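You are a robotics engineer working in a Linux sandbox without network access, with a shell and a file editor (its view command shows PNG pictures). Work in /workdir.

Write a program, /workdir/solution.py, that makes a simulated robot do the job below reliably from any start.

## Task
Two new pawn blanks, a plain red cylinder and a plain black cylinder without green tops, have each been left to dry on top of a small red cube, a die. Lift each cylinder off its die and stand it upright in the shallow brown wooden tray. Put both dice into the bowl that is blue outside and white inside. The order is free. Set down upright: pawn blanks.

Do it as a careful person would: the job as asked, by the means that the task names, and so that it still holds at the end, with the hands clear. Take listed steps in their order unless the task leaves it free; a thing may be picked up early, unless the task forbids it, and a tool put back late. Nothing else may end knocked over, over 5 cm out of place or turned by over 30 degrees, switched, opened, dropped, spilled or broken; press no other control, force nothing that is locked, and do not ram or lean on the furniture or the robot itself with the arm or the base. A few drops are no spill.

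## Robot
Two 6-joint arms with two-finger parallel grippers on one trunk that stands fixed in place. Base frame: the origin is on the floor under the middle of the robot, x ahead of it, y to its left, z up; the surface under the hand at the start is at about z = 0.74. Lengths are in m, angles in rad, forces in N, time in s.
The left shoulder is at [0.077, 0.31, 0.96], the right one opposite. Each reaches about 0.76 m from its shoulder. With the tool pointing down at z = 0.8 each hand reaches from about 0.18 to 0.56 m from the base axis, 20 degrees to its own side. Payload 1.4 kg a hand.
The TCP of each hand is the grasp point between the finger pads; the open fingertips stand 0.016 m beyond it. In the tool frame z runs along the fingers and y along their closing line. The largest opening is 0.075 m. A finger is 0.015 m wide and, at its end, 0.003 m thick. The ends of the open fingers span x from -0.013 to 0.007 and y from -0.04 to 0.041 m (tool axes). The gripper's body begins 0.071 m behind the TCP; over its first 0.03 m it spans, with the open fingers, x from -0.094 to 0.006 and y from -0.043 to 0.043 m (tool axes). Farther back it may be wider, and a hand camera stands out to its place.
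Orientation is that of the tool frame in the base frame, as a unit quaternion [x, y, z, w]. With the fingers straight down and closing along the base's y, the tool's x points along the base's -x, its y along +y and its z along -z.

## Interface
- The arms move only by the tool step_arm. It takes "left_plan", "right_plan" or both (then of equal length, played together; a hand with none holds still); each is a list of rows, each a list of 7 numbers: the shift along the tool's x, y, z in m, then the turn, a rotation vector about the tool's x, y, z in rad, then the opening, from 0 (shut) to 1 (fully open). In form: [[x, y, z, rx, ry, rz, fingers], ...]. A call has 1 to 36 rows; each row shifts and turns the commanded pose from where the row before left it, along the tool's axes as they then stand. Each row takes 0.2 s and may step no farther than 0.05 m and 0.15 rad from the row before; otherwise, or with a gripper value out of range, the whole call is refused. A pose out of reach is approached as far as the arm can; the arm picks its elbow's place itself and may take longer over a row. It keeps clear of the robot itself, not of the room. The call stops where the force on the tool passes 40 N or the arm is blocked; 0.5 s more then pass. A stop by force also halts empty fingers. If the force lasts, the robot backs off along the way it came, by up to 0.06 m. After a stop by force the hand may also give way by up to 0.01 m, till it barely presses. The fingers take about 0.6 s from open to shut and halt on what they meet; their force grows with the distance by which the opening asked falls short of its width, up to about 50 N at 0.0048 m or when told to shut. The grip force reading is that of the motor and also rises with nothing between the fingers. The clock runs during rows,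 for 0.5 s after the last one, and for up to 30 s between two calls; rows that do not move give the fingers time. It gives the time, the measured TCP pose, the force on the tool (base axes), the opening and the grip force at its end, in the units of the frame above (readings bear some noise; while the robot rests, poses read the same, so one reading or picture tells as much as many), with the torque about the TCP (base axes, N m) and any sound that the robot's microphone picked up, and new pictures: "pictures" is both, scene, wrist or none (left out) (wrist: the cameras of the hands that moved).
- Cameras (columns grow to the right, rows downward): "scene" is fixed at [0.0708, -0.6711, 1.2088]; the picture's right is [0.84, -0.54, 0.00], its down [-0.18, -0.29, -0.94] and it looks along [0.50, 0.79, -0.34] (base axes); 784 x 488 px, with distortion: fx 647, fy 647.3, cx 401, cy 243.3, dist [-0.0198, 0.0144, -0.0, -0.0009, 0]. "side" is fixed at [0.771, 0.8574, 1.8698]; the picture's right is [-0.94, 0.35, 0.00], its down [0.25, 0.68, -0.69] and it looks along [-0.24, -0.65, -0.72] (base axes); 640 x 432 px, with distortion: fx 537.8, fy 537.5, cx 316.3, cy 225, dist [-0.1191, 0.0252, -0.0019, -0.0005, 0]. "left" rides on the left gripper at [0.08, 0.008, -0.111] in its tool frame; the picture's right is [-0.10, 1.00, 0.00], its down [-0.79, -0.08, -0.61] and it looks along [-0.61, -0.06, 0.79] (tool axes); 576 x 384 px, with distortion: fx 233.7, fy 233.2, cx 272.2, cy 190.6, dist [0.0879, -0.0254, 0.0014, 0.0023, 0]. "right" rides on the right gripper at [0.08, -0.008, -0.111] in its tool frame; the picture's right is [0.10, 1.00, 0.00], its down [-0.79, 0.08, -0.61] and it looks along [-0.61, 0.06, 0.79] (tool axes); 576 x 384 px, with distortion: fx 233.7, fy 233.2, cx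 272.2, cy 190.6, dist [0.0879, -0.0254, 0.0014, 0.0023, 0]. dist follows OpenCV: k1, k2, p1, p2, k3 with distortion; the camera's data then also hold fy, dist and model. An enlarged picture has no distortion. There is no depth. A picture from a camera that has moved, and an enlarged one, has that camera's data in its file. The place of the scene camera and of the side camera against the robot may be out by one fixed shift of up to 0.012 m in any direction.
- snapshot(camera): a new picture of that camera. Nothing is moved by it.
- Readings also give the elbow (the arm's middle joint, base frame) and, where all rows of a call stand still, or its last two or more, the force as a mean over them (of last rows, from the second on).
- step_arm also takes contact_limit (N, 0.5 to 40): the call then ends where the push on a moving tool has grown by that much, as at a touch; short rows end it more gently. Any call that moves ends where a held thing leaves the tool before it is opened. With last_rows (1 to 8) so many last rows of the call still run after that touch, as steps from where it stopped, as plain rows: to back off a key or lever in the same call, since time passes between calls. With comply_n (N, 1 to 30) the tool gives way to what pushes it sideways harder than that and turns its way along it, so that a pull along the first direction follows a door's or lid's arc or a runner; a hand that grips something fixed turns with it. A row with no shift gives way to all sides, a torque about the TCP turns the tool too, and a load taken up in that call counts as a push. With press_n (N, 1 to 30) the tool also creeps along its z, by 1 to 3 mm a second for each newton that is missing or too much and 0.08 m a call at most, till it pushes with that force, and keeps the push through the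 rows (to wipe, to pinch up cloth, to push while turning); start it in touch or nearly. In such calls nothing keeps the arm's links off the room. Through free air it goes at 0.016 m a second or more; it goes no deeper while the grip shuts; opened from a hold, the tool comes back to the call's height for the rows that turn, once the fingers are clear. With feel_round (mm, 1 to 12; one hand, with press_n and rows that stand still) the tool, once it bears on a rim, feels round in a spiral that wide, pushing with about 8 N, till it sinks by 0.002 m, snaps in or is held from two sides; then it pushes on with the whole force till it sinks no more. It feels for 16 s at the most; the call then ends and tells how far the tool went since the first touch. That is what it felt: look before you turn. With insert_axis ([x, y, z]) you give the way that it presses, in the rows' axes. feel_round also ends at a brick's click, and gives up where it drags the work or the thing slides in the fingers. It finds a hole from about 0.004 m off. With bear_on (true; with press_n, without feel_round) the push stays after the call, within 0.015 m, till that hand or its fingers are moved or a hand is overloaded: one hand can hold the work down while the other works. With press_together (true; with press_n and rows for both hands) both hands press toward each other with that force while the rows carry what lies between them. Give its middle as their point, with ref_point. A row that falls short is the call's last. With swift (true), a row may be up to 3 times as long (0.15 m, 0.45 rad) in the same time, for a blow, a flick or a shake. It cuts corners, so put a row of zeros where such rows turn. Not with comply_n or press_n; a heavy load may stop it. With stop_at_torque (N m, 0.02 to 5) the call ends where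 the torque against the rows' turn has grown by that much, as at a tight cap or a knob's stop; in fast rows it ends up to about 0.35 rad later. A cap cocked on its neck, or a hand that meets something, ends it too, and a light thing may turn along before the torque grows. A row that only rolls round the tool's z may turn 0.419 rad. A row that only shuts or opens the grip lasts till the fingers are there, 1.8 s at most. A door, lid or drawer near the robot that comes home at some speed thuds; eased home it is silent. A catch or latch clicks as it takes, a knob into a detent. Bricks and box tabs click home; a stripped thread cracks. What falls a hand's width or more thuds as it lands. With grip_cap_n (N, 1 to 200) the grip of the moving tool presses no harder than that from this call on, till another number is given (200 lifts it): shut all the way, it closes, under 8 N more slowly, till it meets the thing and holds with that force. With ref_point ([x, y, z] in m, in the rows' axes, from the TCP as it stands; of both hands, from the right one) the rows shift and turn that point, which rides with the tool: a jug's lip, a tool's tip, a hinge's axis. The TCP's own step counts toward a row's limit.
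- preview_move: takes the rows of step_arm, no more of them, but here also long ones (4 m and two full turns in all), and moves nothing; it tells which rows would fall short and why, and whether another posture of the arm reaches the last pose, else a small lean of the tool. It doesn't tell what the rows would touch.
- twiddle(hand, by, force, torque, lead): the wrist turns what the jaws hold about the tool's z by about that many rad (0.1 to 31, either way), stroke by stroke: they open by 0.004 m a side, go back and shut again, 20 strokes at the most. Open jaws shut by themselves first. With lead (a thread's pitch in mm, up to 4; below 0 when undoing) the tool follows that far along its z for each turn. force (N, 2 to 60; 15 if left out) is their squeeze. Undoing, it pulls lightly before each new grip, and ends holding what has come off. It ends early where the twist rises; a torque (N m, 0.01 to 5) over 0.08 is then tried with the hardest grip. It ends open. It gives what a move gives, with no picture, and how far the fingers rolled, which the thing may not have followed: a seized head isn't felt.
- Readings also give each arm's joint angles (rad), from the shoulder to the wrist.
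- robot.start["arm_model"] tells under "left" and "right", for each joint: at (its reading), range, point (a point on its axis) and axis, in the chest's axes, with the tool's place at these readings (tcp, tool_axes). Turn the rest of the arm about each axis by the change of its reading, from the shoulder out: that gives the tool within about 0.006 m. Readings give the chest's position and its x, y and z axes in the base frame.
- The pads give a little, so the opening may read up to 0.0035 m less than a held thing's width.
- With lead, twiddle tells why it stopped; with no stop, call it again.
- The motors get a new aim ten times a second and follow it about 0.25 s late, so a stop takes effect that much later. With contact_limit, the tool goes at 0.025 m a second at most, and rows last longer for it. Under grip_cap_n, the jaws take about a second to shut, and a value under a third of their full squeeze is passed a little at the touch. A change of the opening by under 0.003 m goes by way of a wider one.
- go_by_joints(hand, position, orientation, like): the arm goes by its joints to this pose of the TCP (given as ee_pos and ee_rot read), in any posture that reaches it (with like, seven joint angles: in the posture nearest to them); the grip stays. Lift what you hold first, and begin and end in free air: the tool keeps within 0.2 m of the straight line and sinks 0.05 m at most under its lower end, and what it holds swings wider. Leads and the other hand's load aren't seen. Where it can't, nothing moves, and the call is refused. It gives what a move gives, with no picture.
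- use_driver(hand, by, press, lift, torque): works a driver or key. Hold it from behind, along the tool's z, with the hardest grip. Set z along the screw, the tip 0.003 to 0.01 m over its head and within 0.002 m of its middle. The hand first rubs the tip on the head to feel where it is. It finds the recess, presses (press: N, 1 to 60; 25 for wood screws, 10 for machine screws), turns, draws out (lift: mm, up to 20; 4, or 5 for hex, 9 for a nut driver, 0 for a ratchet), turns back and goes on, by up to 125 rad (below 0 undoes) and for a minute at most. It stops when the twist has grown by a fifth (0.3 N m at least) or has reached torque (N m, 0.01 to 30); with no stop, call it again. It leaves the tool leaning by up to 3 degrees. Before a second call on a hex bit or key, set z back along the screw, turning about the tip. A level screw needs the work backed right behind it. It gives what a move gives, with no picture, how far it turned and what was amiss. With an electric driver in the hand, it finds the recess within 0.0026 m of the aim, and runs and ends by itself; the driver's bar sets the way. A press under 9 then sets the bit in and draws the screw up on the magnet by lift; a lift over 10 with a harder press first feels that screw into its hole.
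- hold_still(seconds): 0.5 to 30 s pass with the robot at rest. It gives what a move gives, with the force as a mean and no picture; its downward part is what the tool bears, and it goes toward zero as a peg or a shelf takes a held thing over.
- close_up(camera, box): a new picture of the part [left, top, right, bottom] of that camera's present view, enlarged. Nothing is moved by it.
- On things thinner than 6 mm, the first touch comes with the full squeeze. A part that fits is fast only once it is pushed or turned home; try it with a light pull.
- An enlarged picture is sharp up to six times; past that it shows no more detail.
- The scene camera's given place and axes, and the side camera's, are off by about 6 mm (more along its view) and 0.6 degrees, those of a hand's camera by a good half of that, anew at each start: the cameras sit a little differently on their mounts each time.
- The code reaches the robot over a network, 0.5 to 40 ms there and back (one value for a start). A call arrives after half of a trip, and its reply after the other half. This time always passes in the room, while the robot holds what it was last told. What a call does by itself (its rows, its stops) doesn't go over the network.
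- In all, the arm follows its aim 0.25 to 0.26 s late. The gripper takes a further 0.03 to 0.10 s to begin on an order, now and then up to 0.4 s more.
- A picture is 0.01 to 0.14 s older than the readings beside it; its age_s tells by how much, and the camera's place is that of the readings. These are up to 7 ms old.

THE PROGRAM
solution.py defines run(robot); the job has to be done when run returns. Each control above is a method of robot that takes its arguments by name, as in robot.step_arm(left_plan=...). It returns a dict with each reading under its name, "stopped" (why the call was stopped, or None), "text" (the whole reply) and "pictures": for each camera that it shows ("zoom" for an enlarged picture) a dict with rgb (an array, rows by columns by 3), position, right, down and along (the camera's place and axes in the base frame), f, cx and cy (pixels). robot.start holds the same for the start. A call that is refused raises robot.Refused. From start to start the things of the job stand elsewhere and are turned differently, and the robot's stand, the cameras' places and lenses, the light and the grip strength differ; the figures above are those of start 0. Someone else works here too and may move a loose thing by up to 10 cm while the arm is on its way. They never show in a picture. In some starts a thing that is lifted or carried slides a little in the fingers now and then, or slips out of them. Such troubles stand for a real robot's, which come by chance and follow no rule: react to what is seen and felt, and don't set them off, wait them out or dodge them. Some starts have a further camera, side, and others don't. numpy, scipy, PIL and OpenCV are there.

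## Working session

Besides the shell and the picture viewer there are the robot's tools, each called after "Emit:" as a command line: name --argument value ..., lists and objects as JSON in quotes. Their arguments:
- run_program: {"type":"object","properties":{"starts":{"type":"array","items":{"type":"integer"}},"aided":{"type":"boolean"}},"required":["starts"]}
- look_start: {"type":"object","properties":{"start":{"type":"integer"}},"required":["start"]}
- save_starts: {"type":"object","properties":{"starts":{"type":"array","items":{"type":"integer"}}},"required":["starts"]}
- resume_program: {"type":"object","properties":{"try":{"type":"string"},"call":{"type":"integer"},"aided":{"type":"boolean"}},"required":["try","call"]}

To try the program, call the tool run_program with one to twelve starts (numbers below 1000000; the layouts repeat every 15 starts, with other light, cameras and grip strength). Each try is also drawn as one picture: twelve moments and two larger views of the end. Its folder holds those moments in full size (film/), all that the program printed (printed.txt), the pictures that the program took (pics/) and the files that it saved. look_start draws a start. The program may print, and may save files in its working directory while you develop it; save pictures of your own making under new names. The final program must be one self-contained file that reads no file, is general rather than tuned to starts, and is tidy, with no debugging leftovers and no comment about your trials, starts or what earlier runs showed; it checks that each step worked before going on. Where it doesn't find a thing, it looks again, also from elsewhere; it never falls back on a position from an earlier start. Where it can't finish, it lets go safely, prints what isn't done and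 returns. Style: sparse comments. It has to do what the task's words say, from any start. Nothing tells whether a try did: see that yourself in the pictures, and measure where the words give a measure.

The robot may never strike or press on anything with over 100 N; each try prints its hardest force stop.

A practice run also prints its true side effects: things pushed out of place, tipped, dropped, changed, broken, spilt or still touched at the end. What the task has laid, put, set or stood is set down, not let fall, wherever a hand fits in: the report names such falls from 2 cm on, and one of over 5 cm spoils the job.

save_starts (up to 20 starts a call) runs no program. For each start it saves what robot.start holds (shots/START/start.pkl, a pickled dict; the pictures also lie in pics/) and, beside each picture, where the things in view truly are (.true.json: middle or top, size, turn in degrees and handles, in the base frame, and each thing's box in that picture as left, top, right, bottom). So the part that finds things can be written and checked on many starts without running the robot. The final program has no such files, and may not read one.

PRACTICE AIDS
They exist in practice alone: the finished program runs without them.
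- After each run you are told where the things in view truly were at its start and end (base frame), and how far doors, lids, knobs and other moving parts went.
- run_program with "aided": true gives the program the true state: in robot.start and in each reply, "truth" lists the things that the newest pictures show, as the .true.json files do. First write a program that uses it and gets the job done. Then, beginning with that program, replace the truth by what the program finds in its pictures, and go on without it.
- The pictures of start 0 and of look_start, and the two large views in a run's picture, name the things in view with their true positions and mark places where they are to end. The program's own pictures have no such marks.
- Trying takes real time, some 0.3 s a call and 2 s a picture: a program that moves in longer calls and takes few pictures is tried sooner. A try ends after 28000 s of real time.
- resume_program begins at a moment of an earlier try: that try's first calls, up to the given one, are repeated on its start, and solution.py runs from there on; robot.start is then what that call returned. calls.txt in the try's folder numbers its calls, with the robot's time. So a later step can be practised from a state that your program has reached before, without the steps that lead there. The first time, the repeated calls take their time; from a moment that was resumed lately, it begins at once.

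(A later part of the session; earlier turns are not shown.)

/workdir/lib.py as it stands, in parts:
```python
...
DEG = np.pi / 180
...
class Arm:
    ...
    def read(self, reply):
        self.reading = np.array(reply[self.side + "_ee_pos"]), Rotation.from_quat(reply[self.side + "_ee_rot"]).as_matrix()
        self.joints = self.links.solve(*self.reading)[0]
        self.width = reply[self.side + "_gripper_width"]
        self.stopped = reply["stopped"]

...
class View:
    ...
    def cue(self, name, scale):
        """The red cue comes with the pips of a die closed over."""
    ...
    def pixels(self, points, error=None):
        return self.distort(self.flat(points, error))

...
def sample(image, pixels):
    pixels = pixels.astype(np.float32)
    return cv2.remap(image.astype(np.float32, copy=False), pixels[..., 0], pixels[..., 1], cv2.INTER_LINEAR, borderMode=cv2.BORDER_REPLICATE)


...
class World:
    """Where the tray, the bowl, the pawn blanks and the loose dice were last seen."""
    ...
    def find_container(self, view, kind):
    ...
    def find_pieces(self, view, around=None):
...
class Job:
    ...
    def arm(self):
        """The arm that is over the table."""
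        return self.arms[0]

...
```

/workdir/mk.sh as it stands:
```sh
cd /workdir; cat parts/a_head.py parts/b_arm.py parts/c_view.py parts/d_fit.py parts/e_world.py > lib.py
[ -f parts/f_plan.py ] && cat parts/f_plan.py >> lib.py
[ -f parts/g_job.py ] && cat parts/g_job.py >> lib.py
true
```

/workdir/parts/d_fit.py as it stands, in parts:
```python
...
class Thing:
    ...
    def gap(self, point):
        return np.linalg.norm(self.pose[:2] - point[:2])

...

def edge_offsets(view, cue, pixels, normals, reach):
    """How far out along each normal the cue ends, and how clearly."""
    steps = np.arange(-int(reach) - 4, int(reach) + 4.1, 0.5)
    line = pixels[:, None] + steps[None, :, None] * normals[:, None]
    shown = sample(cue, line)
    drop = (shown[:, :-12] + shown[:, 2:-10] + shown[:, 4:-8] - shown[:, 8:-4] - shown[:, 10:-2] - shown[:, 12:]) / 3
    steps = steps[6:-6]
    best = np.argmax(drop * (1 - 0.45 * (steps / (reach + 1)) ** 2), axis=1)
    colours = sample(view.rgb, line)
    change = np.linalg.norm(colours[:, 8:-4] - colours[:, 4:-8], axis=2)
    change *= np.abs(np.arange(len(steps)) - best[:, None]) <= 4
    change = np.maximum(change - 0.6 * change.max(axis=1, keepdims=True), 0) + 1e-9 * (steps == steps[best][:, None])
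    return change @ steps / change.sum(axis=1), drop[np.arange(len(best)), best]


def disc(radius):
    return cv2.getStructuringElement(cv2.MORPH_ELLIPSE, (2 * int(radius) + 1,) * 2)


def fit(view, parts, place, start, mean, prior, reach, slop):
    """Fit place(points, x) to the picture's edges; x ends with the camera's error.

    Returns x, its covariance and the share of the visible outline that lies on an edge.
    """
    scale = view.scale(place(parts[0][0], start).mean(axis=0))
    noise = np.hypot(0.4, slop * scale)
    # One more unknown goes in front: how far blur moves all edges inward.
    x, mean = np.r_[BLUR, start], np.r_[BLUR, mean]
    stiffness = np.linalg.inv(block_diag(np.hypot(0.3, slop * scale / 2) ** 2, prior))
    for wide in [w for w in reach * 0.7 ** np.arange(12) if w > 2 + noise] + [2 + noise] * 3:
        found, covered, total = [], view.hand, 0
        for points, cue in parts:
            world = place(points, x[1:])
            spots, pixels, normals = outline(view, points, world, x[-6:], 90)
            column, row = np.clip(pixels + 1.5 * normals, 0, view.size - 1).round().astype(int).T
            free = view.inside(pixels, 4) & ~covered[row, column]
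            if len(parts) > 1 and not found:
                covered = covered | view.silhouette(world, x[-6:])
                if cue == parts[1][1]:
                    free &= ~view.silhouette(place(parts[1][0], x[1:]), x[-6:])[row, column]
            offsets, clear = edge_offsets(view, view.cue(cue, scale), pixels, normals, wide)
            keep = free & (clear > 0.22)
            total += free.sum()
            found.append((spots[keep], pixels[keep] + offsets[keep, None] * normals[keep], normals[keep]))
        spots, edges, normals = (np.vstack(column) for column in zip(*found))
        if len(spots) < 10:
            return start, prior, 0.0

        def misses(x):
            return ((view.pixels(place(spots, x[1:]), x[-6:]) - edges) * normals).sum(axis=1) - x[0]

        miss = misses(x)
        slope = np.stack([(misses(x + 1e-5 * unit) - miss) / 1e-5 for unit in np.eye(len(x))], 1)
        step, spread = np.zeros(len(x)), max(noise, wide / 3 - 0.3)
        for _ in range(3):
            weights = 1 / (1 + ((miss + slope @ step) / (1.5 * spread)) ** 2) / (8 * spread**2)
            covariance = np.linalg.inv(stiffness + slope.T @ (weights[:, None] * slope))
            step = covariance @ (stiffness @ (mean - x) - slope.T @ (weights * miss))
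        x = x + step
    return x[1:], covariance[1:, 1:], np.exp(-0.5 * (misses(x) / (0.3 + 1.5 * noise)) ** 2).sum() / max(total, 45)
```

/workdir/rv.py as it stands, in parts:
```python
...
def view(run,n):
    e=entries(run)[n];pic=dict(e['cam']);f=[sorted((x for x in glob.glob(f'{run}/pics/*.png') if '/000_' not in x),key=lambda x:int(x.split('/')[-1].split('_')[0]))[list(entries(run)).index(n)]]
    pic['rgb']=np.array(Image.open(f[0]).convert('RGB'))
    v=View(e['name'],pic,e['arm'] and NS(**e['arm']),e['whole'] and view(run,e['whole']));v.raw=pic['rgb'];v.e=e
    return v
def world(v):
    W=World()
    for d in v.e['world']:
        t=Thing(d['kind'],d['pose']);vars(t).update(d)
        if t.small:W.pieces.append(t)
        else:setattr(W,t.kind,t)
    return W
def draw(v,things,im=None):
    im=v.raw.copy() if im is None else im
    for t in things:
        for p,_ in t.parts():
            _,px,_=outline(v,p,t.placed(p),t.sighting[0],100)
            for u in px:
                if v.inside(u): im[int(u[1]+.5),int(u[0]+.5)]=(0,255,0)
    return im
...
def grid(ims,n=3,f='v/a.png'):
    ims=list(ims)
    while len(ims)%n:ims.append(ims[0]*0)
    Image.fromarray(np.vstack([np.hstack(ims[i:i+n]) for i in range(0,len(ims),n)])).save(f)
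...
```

View /workdir/v/a.png

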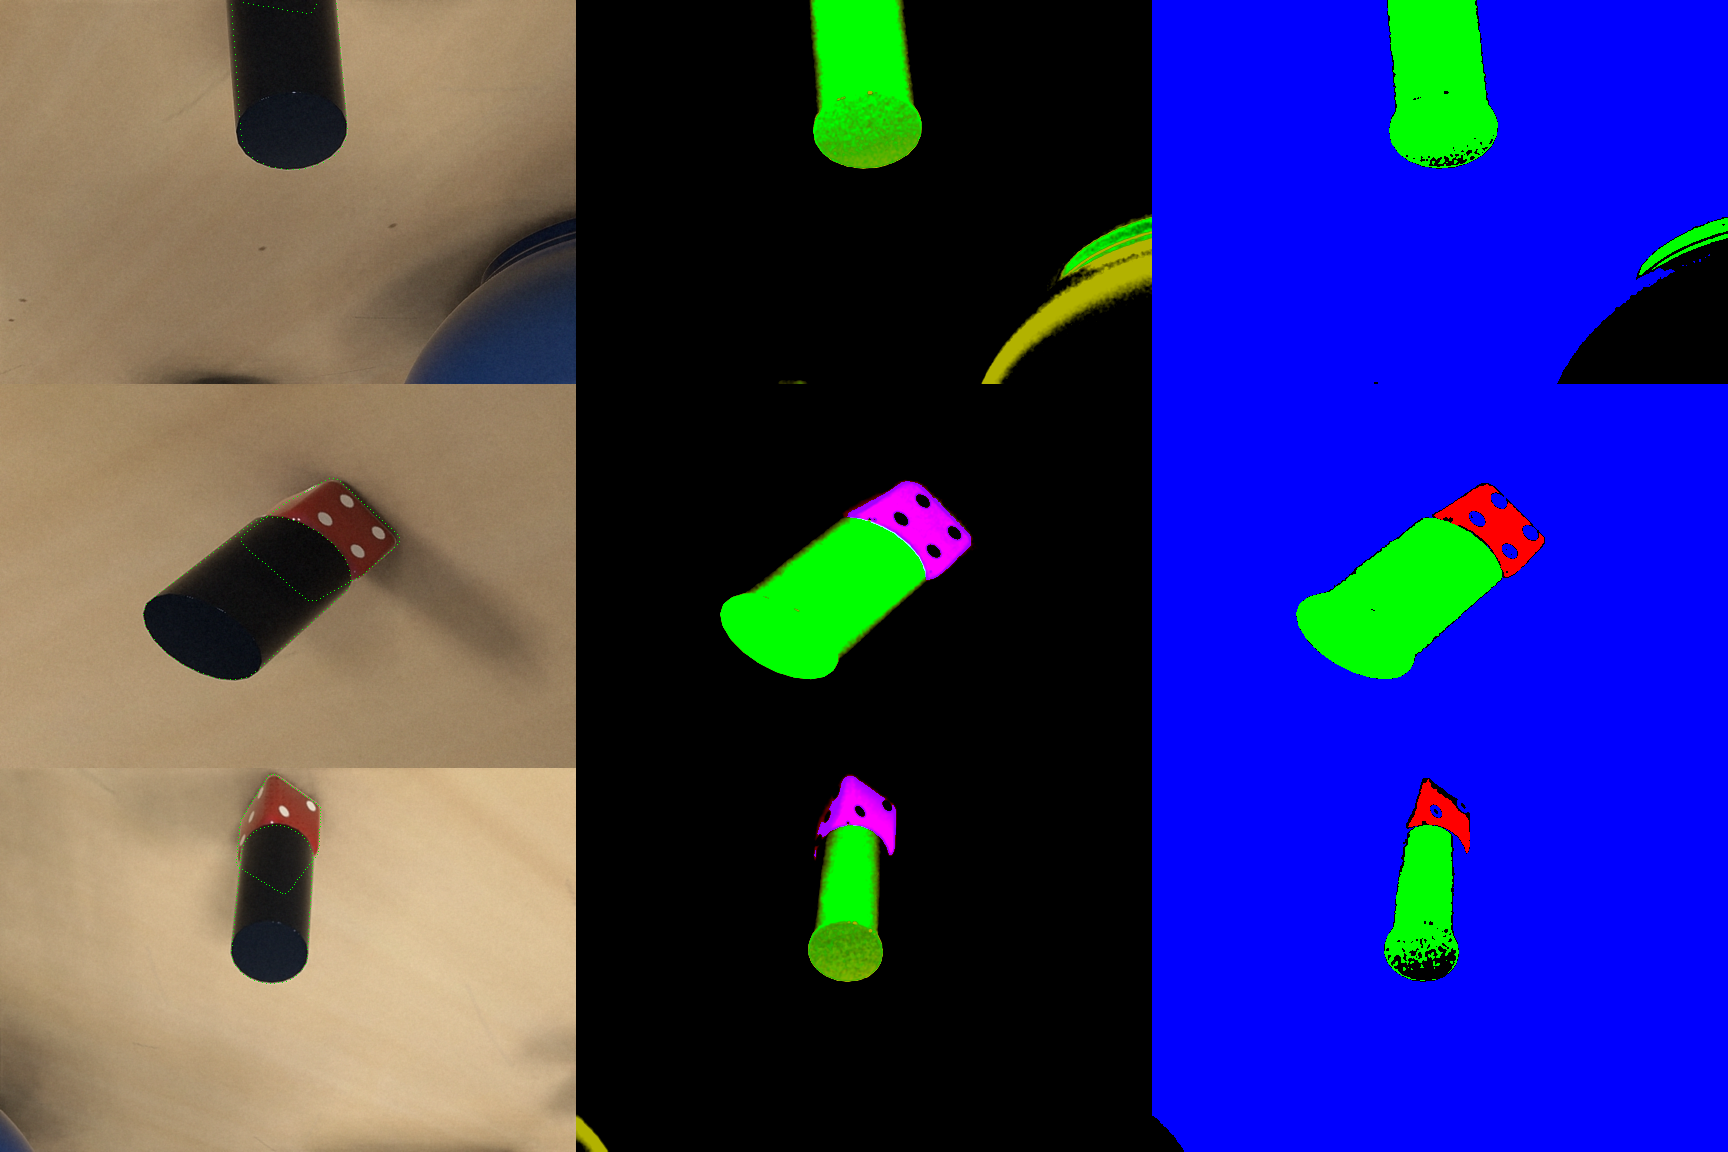

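```bash
cd /workdir && cat > ev1.py <<'E'
# refit things in recorded views, starting from the truth, and print the qualities
from rv import *
import json
def truth_things(run):
    s=int(run.split('start')[1])%15
    from tplan import world as tw
    return tw(s)
if __name__=='__main__':
  for run,ns in (('runs/006_start0',[9,10,20,23,26,56,59,62,104,107,110]),('runs/006_start6',[9,10,13,19,22,50,59]),('runs/006_start10',[9,10,13,16,19,42,45,48,75,78,81,106,109,112])):
    o=''
    for n in ns:
        v=view(run,n);W=world(v);f=W.find_pieces(v)
        f=sorted(f,key=lambda t:np.linalg.norm(v.pixels(t.foot)[0]-v.size/2))[:1]
        o+=f' {n}:'+(f'{f[0].kind[:3]}{f[0].colour[0]}{f[0].quality:.2f}z{f[0].sighting[0][2]*1e3:.0f}' if f else '-')
    print(o)
  for run,ns in (('runs/006_start0',[8,12,16,19,37,51,55,70,83,87,103,117,131]),('runs/006_start6',[8,12,15,29,41,43,47,49,52]),('runs/006_start10',[8,12,26,39,41,59,72,88,103,105,119])):
    T=truth_things(run)
    for k in('tray','bowl'):
      o=k
      for n in ns:
        v=view(run,n);v.arm.error=v.error=v.error*[0,0,0,1,1,1];v.covariance=np.diag(np.r_[[.005]*3,[1.5*DEG]*3]**2)
        W=World();t=W.find_container(v,k)
        o+=f' {n}:'+(f'{t.quality:.2f}/{t.gap(getattr(T,k).foot)*1e3:.0f}z{t.sighting[0][2]*1e3:.0f}' if t else '-')
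      print(o)
E
python3 ev1.py; python3 - <<'E'
p='/workdir/parts/d_fit.py';s=open(p).read()
i=s.index('def edge_offsets');j=s.index('def disc(')
s=s[:i]+'''def edge_offsets(view, cue, pixels, normals, reach, gloss):
    """How far out along each normal the thing ends, and how clearly.

    Glossy sides mirror the table, so the sharp step of the edge may lie up to gloss beyond the end of the cue.
    """
    reach, gloss = 2 * int(reach), 2 * int(gloss) + 4
    steps = np.arange(-reach - gloss, reach + 7) / 2
    line = pixels[:, None] + steps[None, :, None] * normals[:, None]
    shown, colours = sample(cue, line), sample(view.rgb, line)
    at = np.arange(gloss, gloss + 2 * reach + 1)
    inside = np.max([shown[:, at - back] for back in range(2, gloss + 1, 2)], axis=0)
    drop = inside - (shown[:, at + 2] + shown[:, at + 4] + shown[:, at + 6]) / 3
    change = np.linalg.norm(colours[:, at + 2] - colours[:, at - 2], axis=2)
    best = np.argmax(drop * change * (1 - 0.45 * (steps[at] / (reach / 2 + 1)) ** 2), axis=1)
    change *= np.abs(np.arange(len(at)) - best[:, None]) <= 3
    change = np.maximum(change - 0.6 * change.max(axis=1, keepdims=True), 0) + 1e-9 * (at == at[best][:, None])
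    return change @ steps[at] / change.sum(axis=1), drop[np.arange(len(best)), best]


'''+s[j:]
s=s.replace("edge_offsets(view, view.cue(cue, scale), pixels, normals, wide)","edge_offsets(view, view.cue(cue, scale), pixels, normals, wide, GLOSS[cue] * scale)")
s=s.replace("def fit(view","GLOSS = {\"red\": 0.002, \"black\": 0.0018, \"tray\": 0.001, \"bowl\": 0.005}\n\n\ndef fit(view")
s=s.replace("keep = free & (clear > 0.22)","keep = free & (clear > 0.3)")
s=s.replace("if w > 2 + noise] + [2 + noise] * 3","if w > 3 + noise] + [3 + noise] * 3").replace("max(noise, wide / 3 - 0.3)","max(noise, wide / 3 - 0.65)")
open(p,'w').write(s)
E
sh mk.sh; echo; python3 ev1.py
```

```text
 9:star0.85z0 10:stab0.59z0 20:stab0.55z5 23:stab0.69z4 26:stab0.83z5 56:star0.82z-2 59:star0.85z-3 62:star0.88z-3 104:dier0.87z5 107:dier0.92z6 110:dier0.92z6
 9:star0.86z3 10:stab0.73z2 13:star0.96z4 19:star0.88z4 22:star0.85z4 50:stab0.61z-0 59:stab0.68z-2
 9:star0.87z0 10:stab0.54z0 13:star0.85z-1 16:star0.87z-1 19:star0.82z-1 42:stab0.61z-4 45:stab0.55z-3 48:stab0.67z-3 75:dier0.91z1 78:dier0.94z1 81:dier0.80z1 106:dier0.94z-3 109:dier0.94z-2 112:dier0.82z-2
tray 8:0.95/11z1 12:0.92/3z-0 16:0.72/12z-1 19:0.61/5z3 37:0.60/5z6 51:0.83/15z0 55:0.96/12z-1 70:0.88/1z-3 83:0.92/2z3 87:0.95/4z2 103:0.60/5z2 117:0.71/11z1 131:0.88/15z-3
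bowl 8:- 12:- 16:0.87/8z2 19:0.77/5z-2 37:- 51:0.82/12z0 55:0.80/47z2 70:- 83:- 87:- 103:0.64/6z-3 117:0.83/4z2 131:0.87/4z-3
tray 8:0.80/46z-1 12:0.93/16z5 15:0.87/11z5 29:0.90/7z5 41:0.95/11z3 43:- 47:0.69/65z-0 49:0.91/7z4 52:-
bowl 8:0.96/17z0 12:- 15:- 29:- 41:- 43:- 47:0.93/24z-2 49:- 52:-
tray 8:0.89/9z2 12:0.97/3z0 26:0.90/1z-0 39:0.90/3z-0 41:0.86/4z-0 59:0.82/1z0 72:0.95/2z2 88:- 103:0.94/4z-1 105:0.79/5z-1 119:-
bowl 8:0.98/8z-2 12:- 26:- 39:0.92/9z-2 41:0.81/4z-2 59:- 72:0.85/7z-1 88:0.89/4z-4 103:0.98/4z-3 105:0.83/1z-4 119:0.88/2z-4

 9:star0.84z0 10:stab0.76z-0 20:stab0.80z4 23:stab0.88z4 26:stab0.90z5 56:star0.83z-2 59:star0.86z-3 62:star0.87z-3 104:dier0.86z5 107:dier0.93z6 110:dier0.92z6
 9:star0.85z3 10:stab0.75z-2 13:star0.95z4 19:star0.89z4 22:star0.84z4 50:stab0.85z-3 59:stab0.85z-4
 9:star0.87z0 10:stab0.58z0 13:star0.86z-0 16:star0.89z-1 19:star0.84z-1 42:stab0.88z-4 45:stab0.82z-3 48:stab0.74z-3 75:dier0.91z0 78:dier0.94z1 81:dier0.90z1 106:dier0.88z-4 109:dier0.91z-2 112:dier0.79z-2
tray 8:0.95/11z1 12:0.91/3z-1 16:0.68/12z-0 19:0.60/5z3 37:0.55/5z5 51:0.84/14z4 55:0.96/12z-1 70:0.88/1z-3 83:0.86/3z2 87:0.95/4z2 103:0.59/5z1 117:0.67/10z1 131:0.80/15z-2
bowl 8:- 12:- 16:0.80/9z2 19:0.82/4z-2 37:- 51:0.79/12z1 55:0.78/26z1 70:- 83:- 87:- 103:0.76/5z-2 117:0.90/3z1 131:0.86/5z-3
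tray 8:0.80/46z-1 12:0.97/16z4 15:0.89/11z4 29:0.89/6z5 41:0.93/11z3 43:- 47:0.69/65z-0 49:0.89/7z3 52:-
bowl 8:0.91/16z0 12:- 15:- 29:- 41:- 43:- 47:0.92/23z-2 49:- 52:-
tray 8:0.86/10z2 12:0.97/3z0 26:0.85/1z-0 39:0.89/3z-1 41:0.84/4z-0 59:0.77/1z0 72:0.92/2z1 88:- 103:0.91/5z-1 105:0.79/6z-2 119:-
bowl 8:0.97/8z-3 12:- 26:- 39:0.89/9z-1 41:0.79/3z-1 59:- 72:0.84/6z-1 88:0.90/4z-4 103:0.92/4z-3 105:0.80/1z-3 119:0.89/2z-4
```

```bash
cd /workdir && cat > dbg6.py <<'E'
from ev1 import *
ims=[]
for run,ns in (('runs/006_start0',[8,19,37,55]),('runs/006_start6',[8,12,43]),('runs/006_start10',[12,26])):
    T=truth_things(run)
    for n in ns:
        v=view(run,n);W=world(v);L=[]
        om=W.match
        def m(*a):
            r=om(*a);L.append(r);return r
        W.match=m
        for k in('bowl','tray'):W.find_container(v,k)
        b=[max([t for t in L if t.kind==k],key=lambda t:t.quality,default=None) for k in('bowl','tray')]
        print(n,*map(show,b))
        ims.append(draw(v,[t for t in b if t]))
grid(ims)
E
python3 dbg6.py
```

```text
8 bowl(572,-359,119)q0.00 tray(579,82,39)q0.97
19 bowl(618,-165,167)q0.86 tray(580,83,41)q0.59
37 bowl(618,-165,174)q0.00 tray(580,83,40)q0.57
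55 bowl(618,-169,137)q0.76 tray(580,87,40)q0.96
8 bowl(662,-71,158)q0.89 tray(753,180,4)q0.81
12 bowl(663,-71,150)q0.69 tray(730,148,94)q0.94
43 bowl(662,-71,143)q0.67 tray(730,147,93)q0.26
12 bowl(543,-8,111)q0.70 tray(548,188,117)q0.93
26 bowl(543,-8,128)q0.51 tray(548,189,116)q0.85
```

View /workdir/v/a.png

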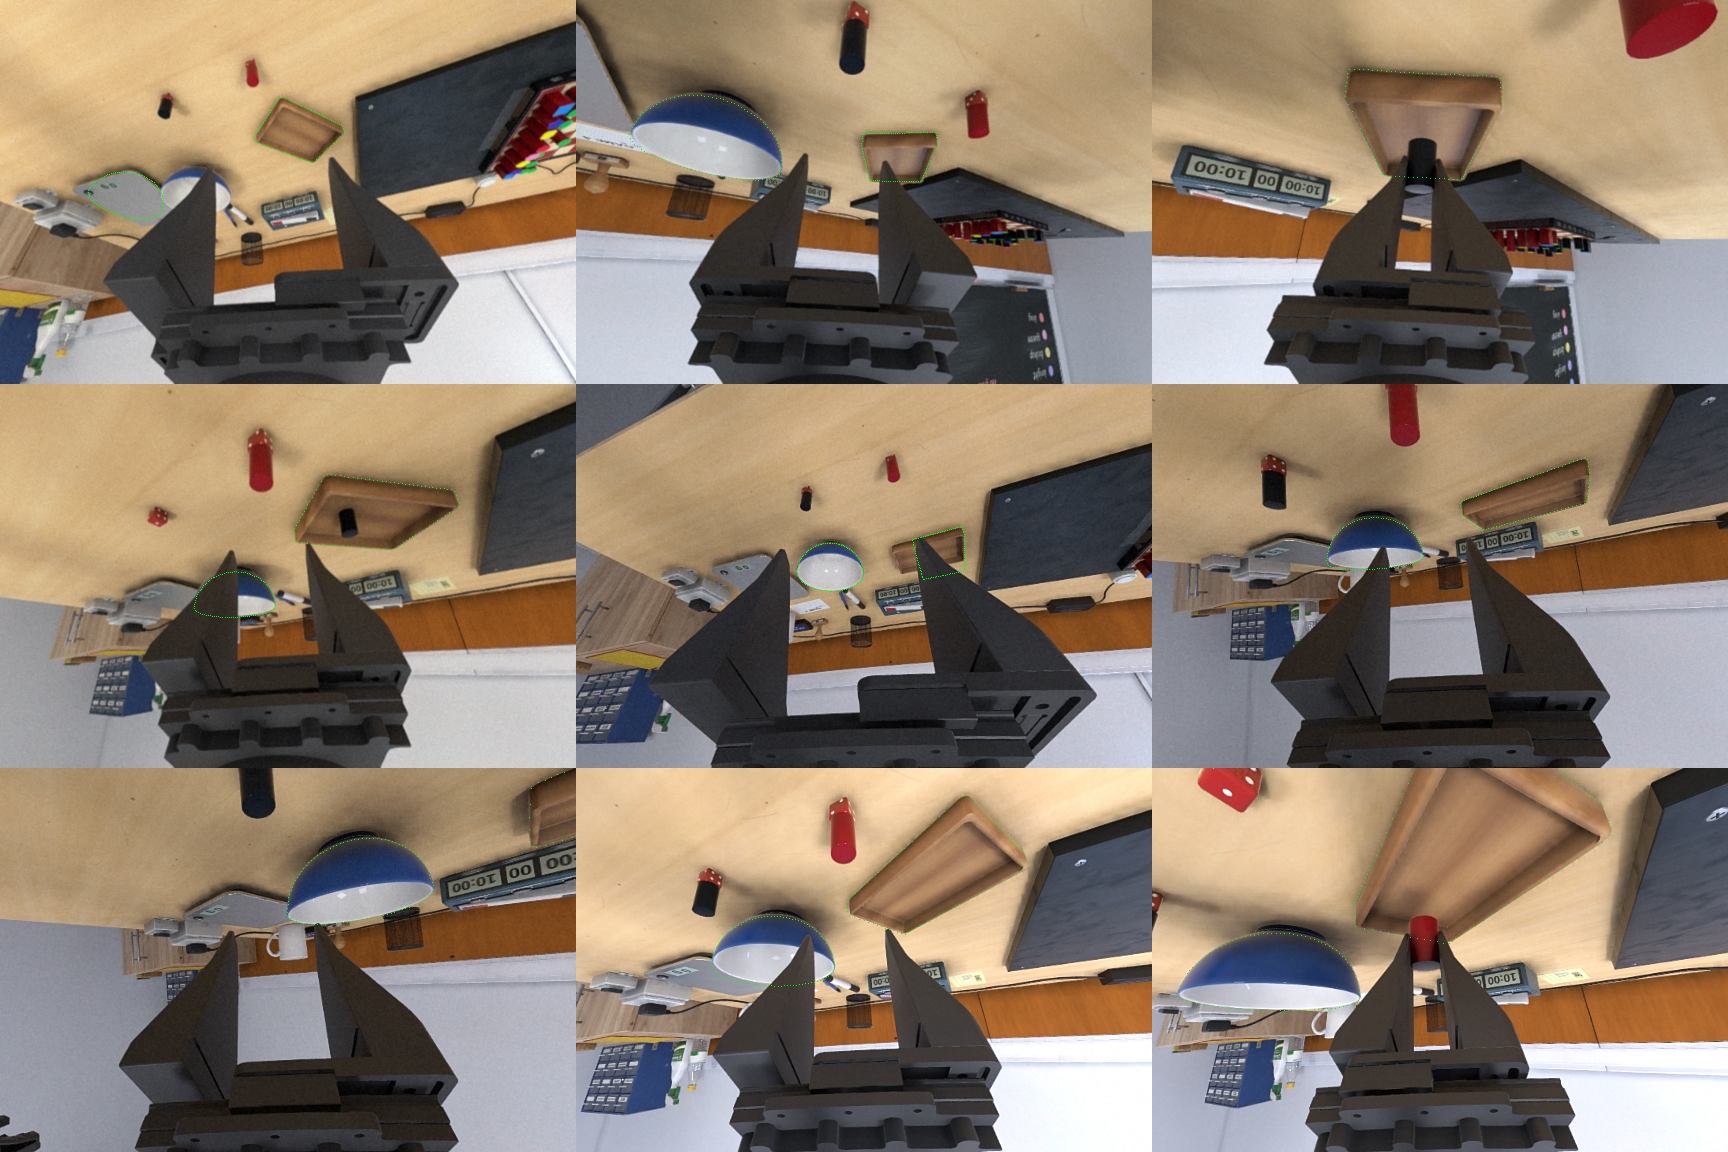

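```bash
cd /workdir && ls && ls parts runs && cat mk.sh && wc -l parts/*.py && cat parts/a_head.py parts/b_arm.py
```

```text
an1.py
an2.py
an3.py
an4.py
an5.py
an6.py
an7.py
an8.py
an9.py
camerr.py
dbg1.py
dbg2.py
dbg3.py
dbg4.py
dbg5.py
dbg6.py
ev1.py
kin.py
lay.py
lib.py
mk.sh
mont.py
parts
pics
runs
rv.py
shots
showlog.py
solution.py
start0
summ.py
tplan.py
v
parts:
a_head.py
b_arm.py
c_view.py
d_fit.py
e_world.py
f_plan.py
g_job.py
x_aided1.py
x_dev.py

runs:
002_start0
003_start14
004_start0
004_start10
004_start6
006_start0
006_start10
006_start6
cd /workdir; cat parts/a_head.py parts/b_arm.py parts/c_view.py parts/d_fit.py parts/e_world.py > lib.py
[ -f parts/f_plan.py ] && cat parts/f_plan.py >> lib.py
[ -f parts/g_job.py ] && cat parts/g_job.py >> lib.py
true
   65 parts/a_head.py
  171 parts/b_arm.py
  181 parts/c_view.py
  185 parts/d_fit.py
  181 parts/e_world.py
  177 parts/f_plan.py
  307 parts/g_job.py
   84 parts/x_aided1.py
  103 parts/x_dev.py
 1454 total
"""Stand two pawn blanks in the tray and put the dice they stood on into the bowl."""
import cv2
import numpy as np
from scipy.linalg import block_diag
from scipy.optimize import least_squares
from scipy.spatial.transform import Rotation

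TABLE = 0.74
UP = np.array([0.0, 0.0, 1.0])
DEG = np.pi / 180
BLUR = 0.35

DIE = 0.016
PAWN_RADIUS, PAWN_LENGTH = 0.009, 0.0293
TRAY_HALF, TRAY_HEIGHT, TRAY_WALL, TRAY_FLOOR = np.array([0.075, 0.05]), 0.022, 0.007, 0.005
BOWL_OUTSIDE = [(0.036, 0.008), (0.052, 0.018), (0.064, 0.032), (0.0715, 0.048), (0.0745, 0.066), (0.0735, 0.068)]
BOWL_INSIDE = [(0.032, 0.008), (0.049, 0.02), (0.061, 0.034), (0.068, 0.049), (0.071, 0.068)]
BOWL_RADIUS, BOWL_HEIGHT = 0.075, 0.068

FULL_OPENING, RELEASE_OPENING = 0.075, 0.032
TRAVEL_HEIGHT = TABLE + 0.125
# Sections of a finger along the tool's z: z, front x, back x, thickness.
FINGER = [(0.017, -0.006, 0.005, 0.003), (0.0, -0.022, 0.007, 0.007), (-0.025, -0.048, 0.009, 0.014),
          (-0.04, -0.066, 0.01, 0.02), (-0.05, -0.094, 0.011, 0.023), (-0.065, -0.094, 0.011, 0.023)]
FINGERTIP = np.array([0.0058, 0.0019, 0.0152])


class Setback(Exception):
    """A step did not work out; look again and plan anew."""


def turn(vector):
    return Rotation.from_rotvec(vector).as_matrix()


def turn_of(matrix):
    return Rotation.from_matrix(matrix).as_rotvec()


def wrap(angle, period=2 * np.pi):
    return (angle + period / 2) % period - period / 2


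def about(axis, angle):
    c, s = np.cos(angle), np.sin(angle)
    i, j = (axis + 1) % 3, (axis + 2) % 3
    m = np.eye(3)
    m[i, i], m[i, j], m[j, i], m[j, j] = c, -s, s, c
    return m


def tool_axes(heading, tilt):
    """Fingers closing level, and leaning by tilt from straight down toward heading."""
    return about(2, heading) @ about(1, np.pi - tilt)


def attitude(axes):
    """The heading and tilt of a tool's axes."""
    heading = np.arctan2(-axes[0, 1], axes[1, 1])
    return heading, np.arctan2(axes[:, 2] @ level(heading), -axes[2, 2])


def level(heading):
    return np.array([np.cos(heading), np.sin(heading), 0.0])


def camera_of(picture):
    return np.array(picture["position"]), np.array([picture["right"], picture["down"], picture["along"]])


class Linkage:
    """Closed-form kinematics; joints are yaw, three pitches, side swing and roll."""

    def __init__(self, model, chest):
        base, shoulder, _, elbow, wrist, swing, _ = np.array(model["point"]) + chest
        x, _, z = np.array(model["tool_axes"])
        tcp = model["tcp"] + chest
        out = np.array(model["axis"][5])
        knuckle = swing + out * (out @ (wrist - swing))
        self.base = np.array([base[0], base[1], shoulder[2]])
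        self.inset = np.linalg.norm(shoulder - self.base)
        self.upper = np.linalg.norm(elbow - shoulder)
        self.fore = np.linalg.norm(wrist - elbow)
        self.neck = np.linalg.norm(knuckle - wrist)
        self.hand = np.array([x @ (tcp - knuckle), 0.0, z @ (tcp - knuckle)])

    def pose(self, q):
        pitch = np.cumsum(q[1:4])
        links = np.array([self.upper, self.fore, self.neck])
        plane = about(2, q[0])
        axes = plane @ about(1, pitch[2]) @ about(0, q[4]) @ about(2, q[5])
        knuckle = plane @ [self.inset + links @ np.sin(pitch), 0.0, links @ np.cos(pitch)]
        return self.base + knuckle + axes @ self.hand, axes

    def solve(self, position, axes):
        """The joints, and how much length the stretched arm has to spare."""
        knuckle = position - axes @ self.hand - self.base
        yaw = np.arctan2(knuckle[1], knuckle[0])
        m = about(2, -yaw) @ axes
        pitch = np.arctan2(m[0, 2], m[2, 2]) % (2 * np.pi)
        out = np.hypot(*knuckle[:2]) - self.inset - self.neck * np.sin(pitch)
        up = knuckle[2] - self.neck * np.cos(pitch)
        span = np.hypot(out, up)
        bend = np.arccos(np.clip((span**2 - self.upper**2 - self.fore**2) / (2 * self.upper * self.fore), -1, 1))
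        lift = np.arctan2(out, up) - np.arctan2(self.fore * np.sin(bend), self.upper + self.fore * np.cos(bend))
        q = np.array([yaw, lift, bend, pitch - lift - bend, -np.arcsin(m[1, 2]), np.arctan2(m[1, 0], m[1, 1])])
        return q, self.upper + self.fore - span

    def spare(self, position, axes):
        q, spare = self.solve(position, axes)
        allowed = abs(q[0]) < 1.5 and q[1] > -0.9 and q[2] < 2.5 and -1.2 < q[3] < 1.7
        return spare if allowed and abs(q[4]) < 1.3 and abs(q[5]) < 1.95 else -1.0

    def bearing(self, position):
        return np.arctan2(position[1] - self.base[1], position[0] - self.base[0])


class Arm:
    """Moves one arm in the world frame; error is the shift and turn of the true tool from its reading."""

    PLAY = np.array([0.004, 0.012, 0.008, 0.007, 0.005, 0.006])
    DOUBT = np.array([0.009, 0.009, 0.007, 3 * DEG, 3 * DEG, 3 * DEG])

    def __init__(self, robot, side):
        self.robot, self.side = robot, side
        self.links = Linkage(robot.start["arm_model"][side], np.array(robot.start["chest position"]))
        self.error, self.mount = np.zeros(6), np.zeros(3)
        self.opening = FULL_OPENING
        self.covariance = np.diag(self.DOUBT**2)
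        self.sign = 1 if side == "left" else -1
        self.calibrated = False
        self.read(robot.start)
        self.resync()
        self.last_look = self.joints
        place, axes = camera_of(robot.start["pictures"][side])
        self.camera = (place - self.reading[0]) @ self.reading[1], axes @ self.reading[1]

    def read(self, reply):
        self.reading = np.array(reply[self.side + "_ee_pos"]), Rotation.from_quat(reply[self.side + "_ee_rot"]).as_matrix()
        self.joints = self.links.solve(*self.reading)[0]
        self.width = reply[self.side + "_gripper_width"]
        self.stopped = reply["stopped"]

    def read_picture(self, picture):
        """Take the tool's pose from the hand camera's, and doubt the known error by how far the arm has moved."""
        place, axes = camera_of(picture)
        axes = Rotation.from_matrix(axes.T @ self.camera[1]).as_matrix()
        self.reading = place - axes @ self.camera[0], axes
        self.joints = self.links.solve(*self.reading)[0]
        moved = min(np.linalg.norm(self.joints - self.last_look), 0.8)
        if moved > 0.003:
            added = np.r_[[0.0008 + 0.012 * moved] * 2, 0.0005 + 0.007 * moved, [(0.2 + 1.5 * moved) * DEG] * 3]
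            self.covariance = self.covariance + np.diag(added**2)
            shrink = np.minimum(1, 1.3 * self.DOUBT / np.sqrt(np.diag(self.covariance)))
            self.covariance *= np.outer(shrink, shrink)
        self.last_look = self.joints

    def resync(self):
        self.command = self.reading
        self.slack, self.bias = np.zeros(6), np.zeros(6)

    @property
    def pose(self):
        return self.reading[0] + self.error[:3], turn(self.error[3:]) @ self.reading[1]

    def as_read(self, position, axes):
        return position - self.error[:3], turn(-self.error[3:]) @ axes

    def spare(self, position, axes):
        return self.links.spare(*self.as_read(position, axes))

    def within_reach(self, position, axes):
        back = level(self.links.bearing(position))
        for pull in np.arange(0, 0.2, 0.004):
            if self.links.solve(*self.as_read(position - pull * back, axes))[1] > 0.006:
                break
        return position - pull * back, axes

    def play(self, rows, **options):
        for first in range(0, len(rows), 36):
            plan = [[float(v) for v in row] for row in rows[first:first + 36]]
            self.read(self.robot.step_arm(**{self.side + "_plan": plan}, **options))
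            if self.stopped or np.linalg.norm(self.command[0] - self.reading[0]) > 0.035 and first + 36 >= len(rows):
                self.resync()
                raise Setback(f"the {self.side} arm stopped short: {self.stopped}")
        lag = self.links.solve(*self.command)[0] - self.joints
        self.slack = np.clip(lag - self.bias, -self.PLAY, self.PLAY)
        self.bias = np.clip(lag - self.slack, -0.03, 0.03)

    def move(self, *poses, pace=0.03, opening=None):
        """Straight lines through the poses; the last is overshot by what joint friction will hold back."""
        if opening is not None:
            self.opening = opening
        poses = [self.as_read(*pose) for pose in poses]
        goal = self.links.solve(*poses[-1])[0]
        before = self.links.solve(*poses[-2])[0] if len(poses) > 1 else self.joints
        if np.abs(goal - self.joints).max() > 0.15:
            self.bias *= 0.3
        slack = np.where(np.abs(goal - before) > 0.0015, np.sign(goal - before) * self.PLAY, self.slack)
        poses[-1] = self.links.pose(goal + self.bias + slack)
        rows = []
        for position, axes in poses:
            here, now = self.command
            shift, spin = position - here, turn_of(now.T @ axes)
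            count = int(max(np.linalg.norm(shift) / pace, np.linalg.norm(spin) / min(0.14, 5 * pace))) + 1
            for _ in range(count):
                rows.append([*(now.T @ shift / count), *(spin / count), self.opening / FULL_OPENING])
                now = now @ turn(spin / count)
            self.command = position, axes
        self.play(rows)

    def settle(self, position, axes, within=0.0013, tries=4):
        for _ in range(tries):
            if np.linalg.norm(self.pose[0] - position) < within:
                break
            self.move((position, axes), pace=0.008)

    def touch_down(self, position, axes, depth):
        """Step down from position until the arm stalls, then stop pressing; returns whether it stalled."""
        bias, height = self.bias, self.pose[0][2]
        for step in np.arange(0.0025, depth + 0.004, 0.0025):
            self.move((position - step * UP, axes), pace=0.008)
            lag = self.pose[0][2] - (position[2] - step)
            if lag > 0.0035 and height - self.pose[0][2] < 0.001:
                self.bias, self.slack = bias, np.zeros(6)
                self.move(self.pose, pace=0.008)
                return True
            if lag < 0.0015:
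                bias = self.bias
            height = self.pose[0][2]
        return False

    def fingers(self, *openings):
        self.opening = openings[-1]
        self.play([[0] * 6 + [opening / FULL_OPENING] for opening in openings])
```

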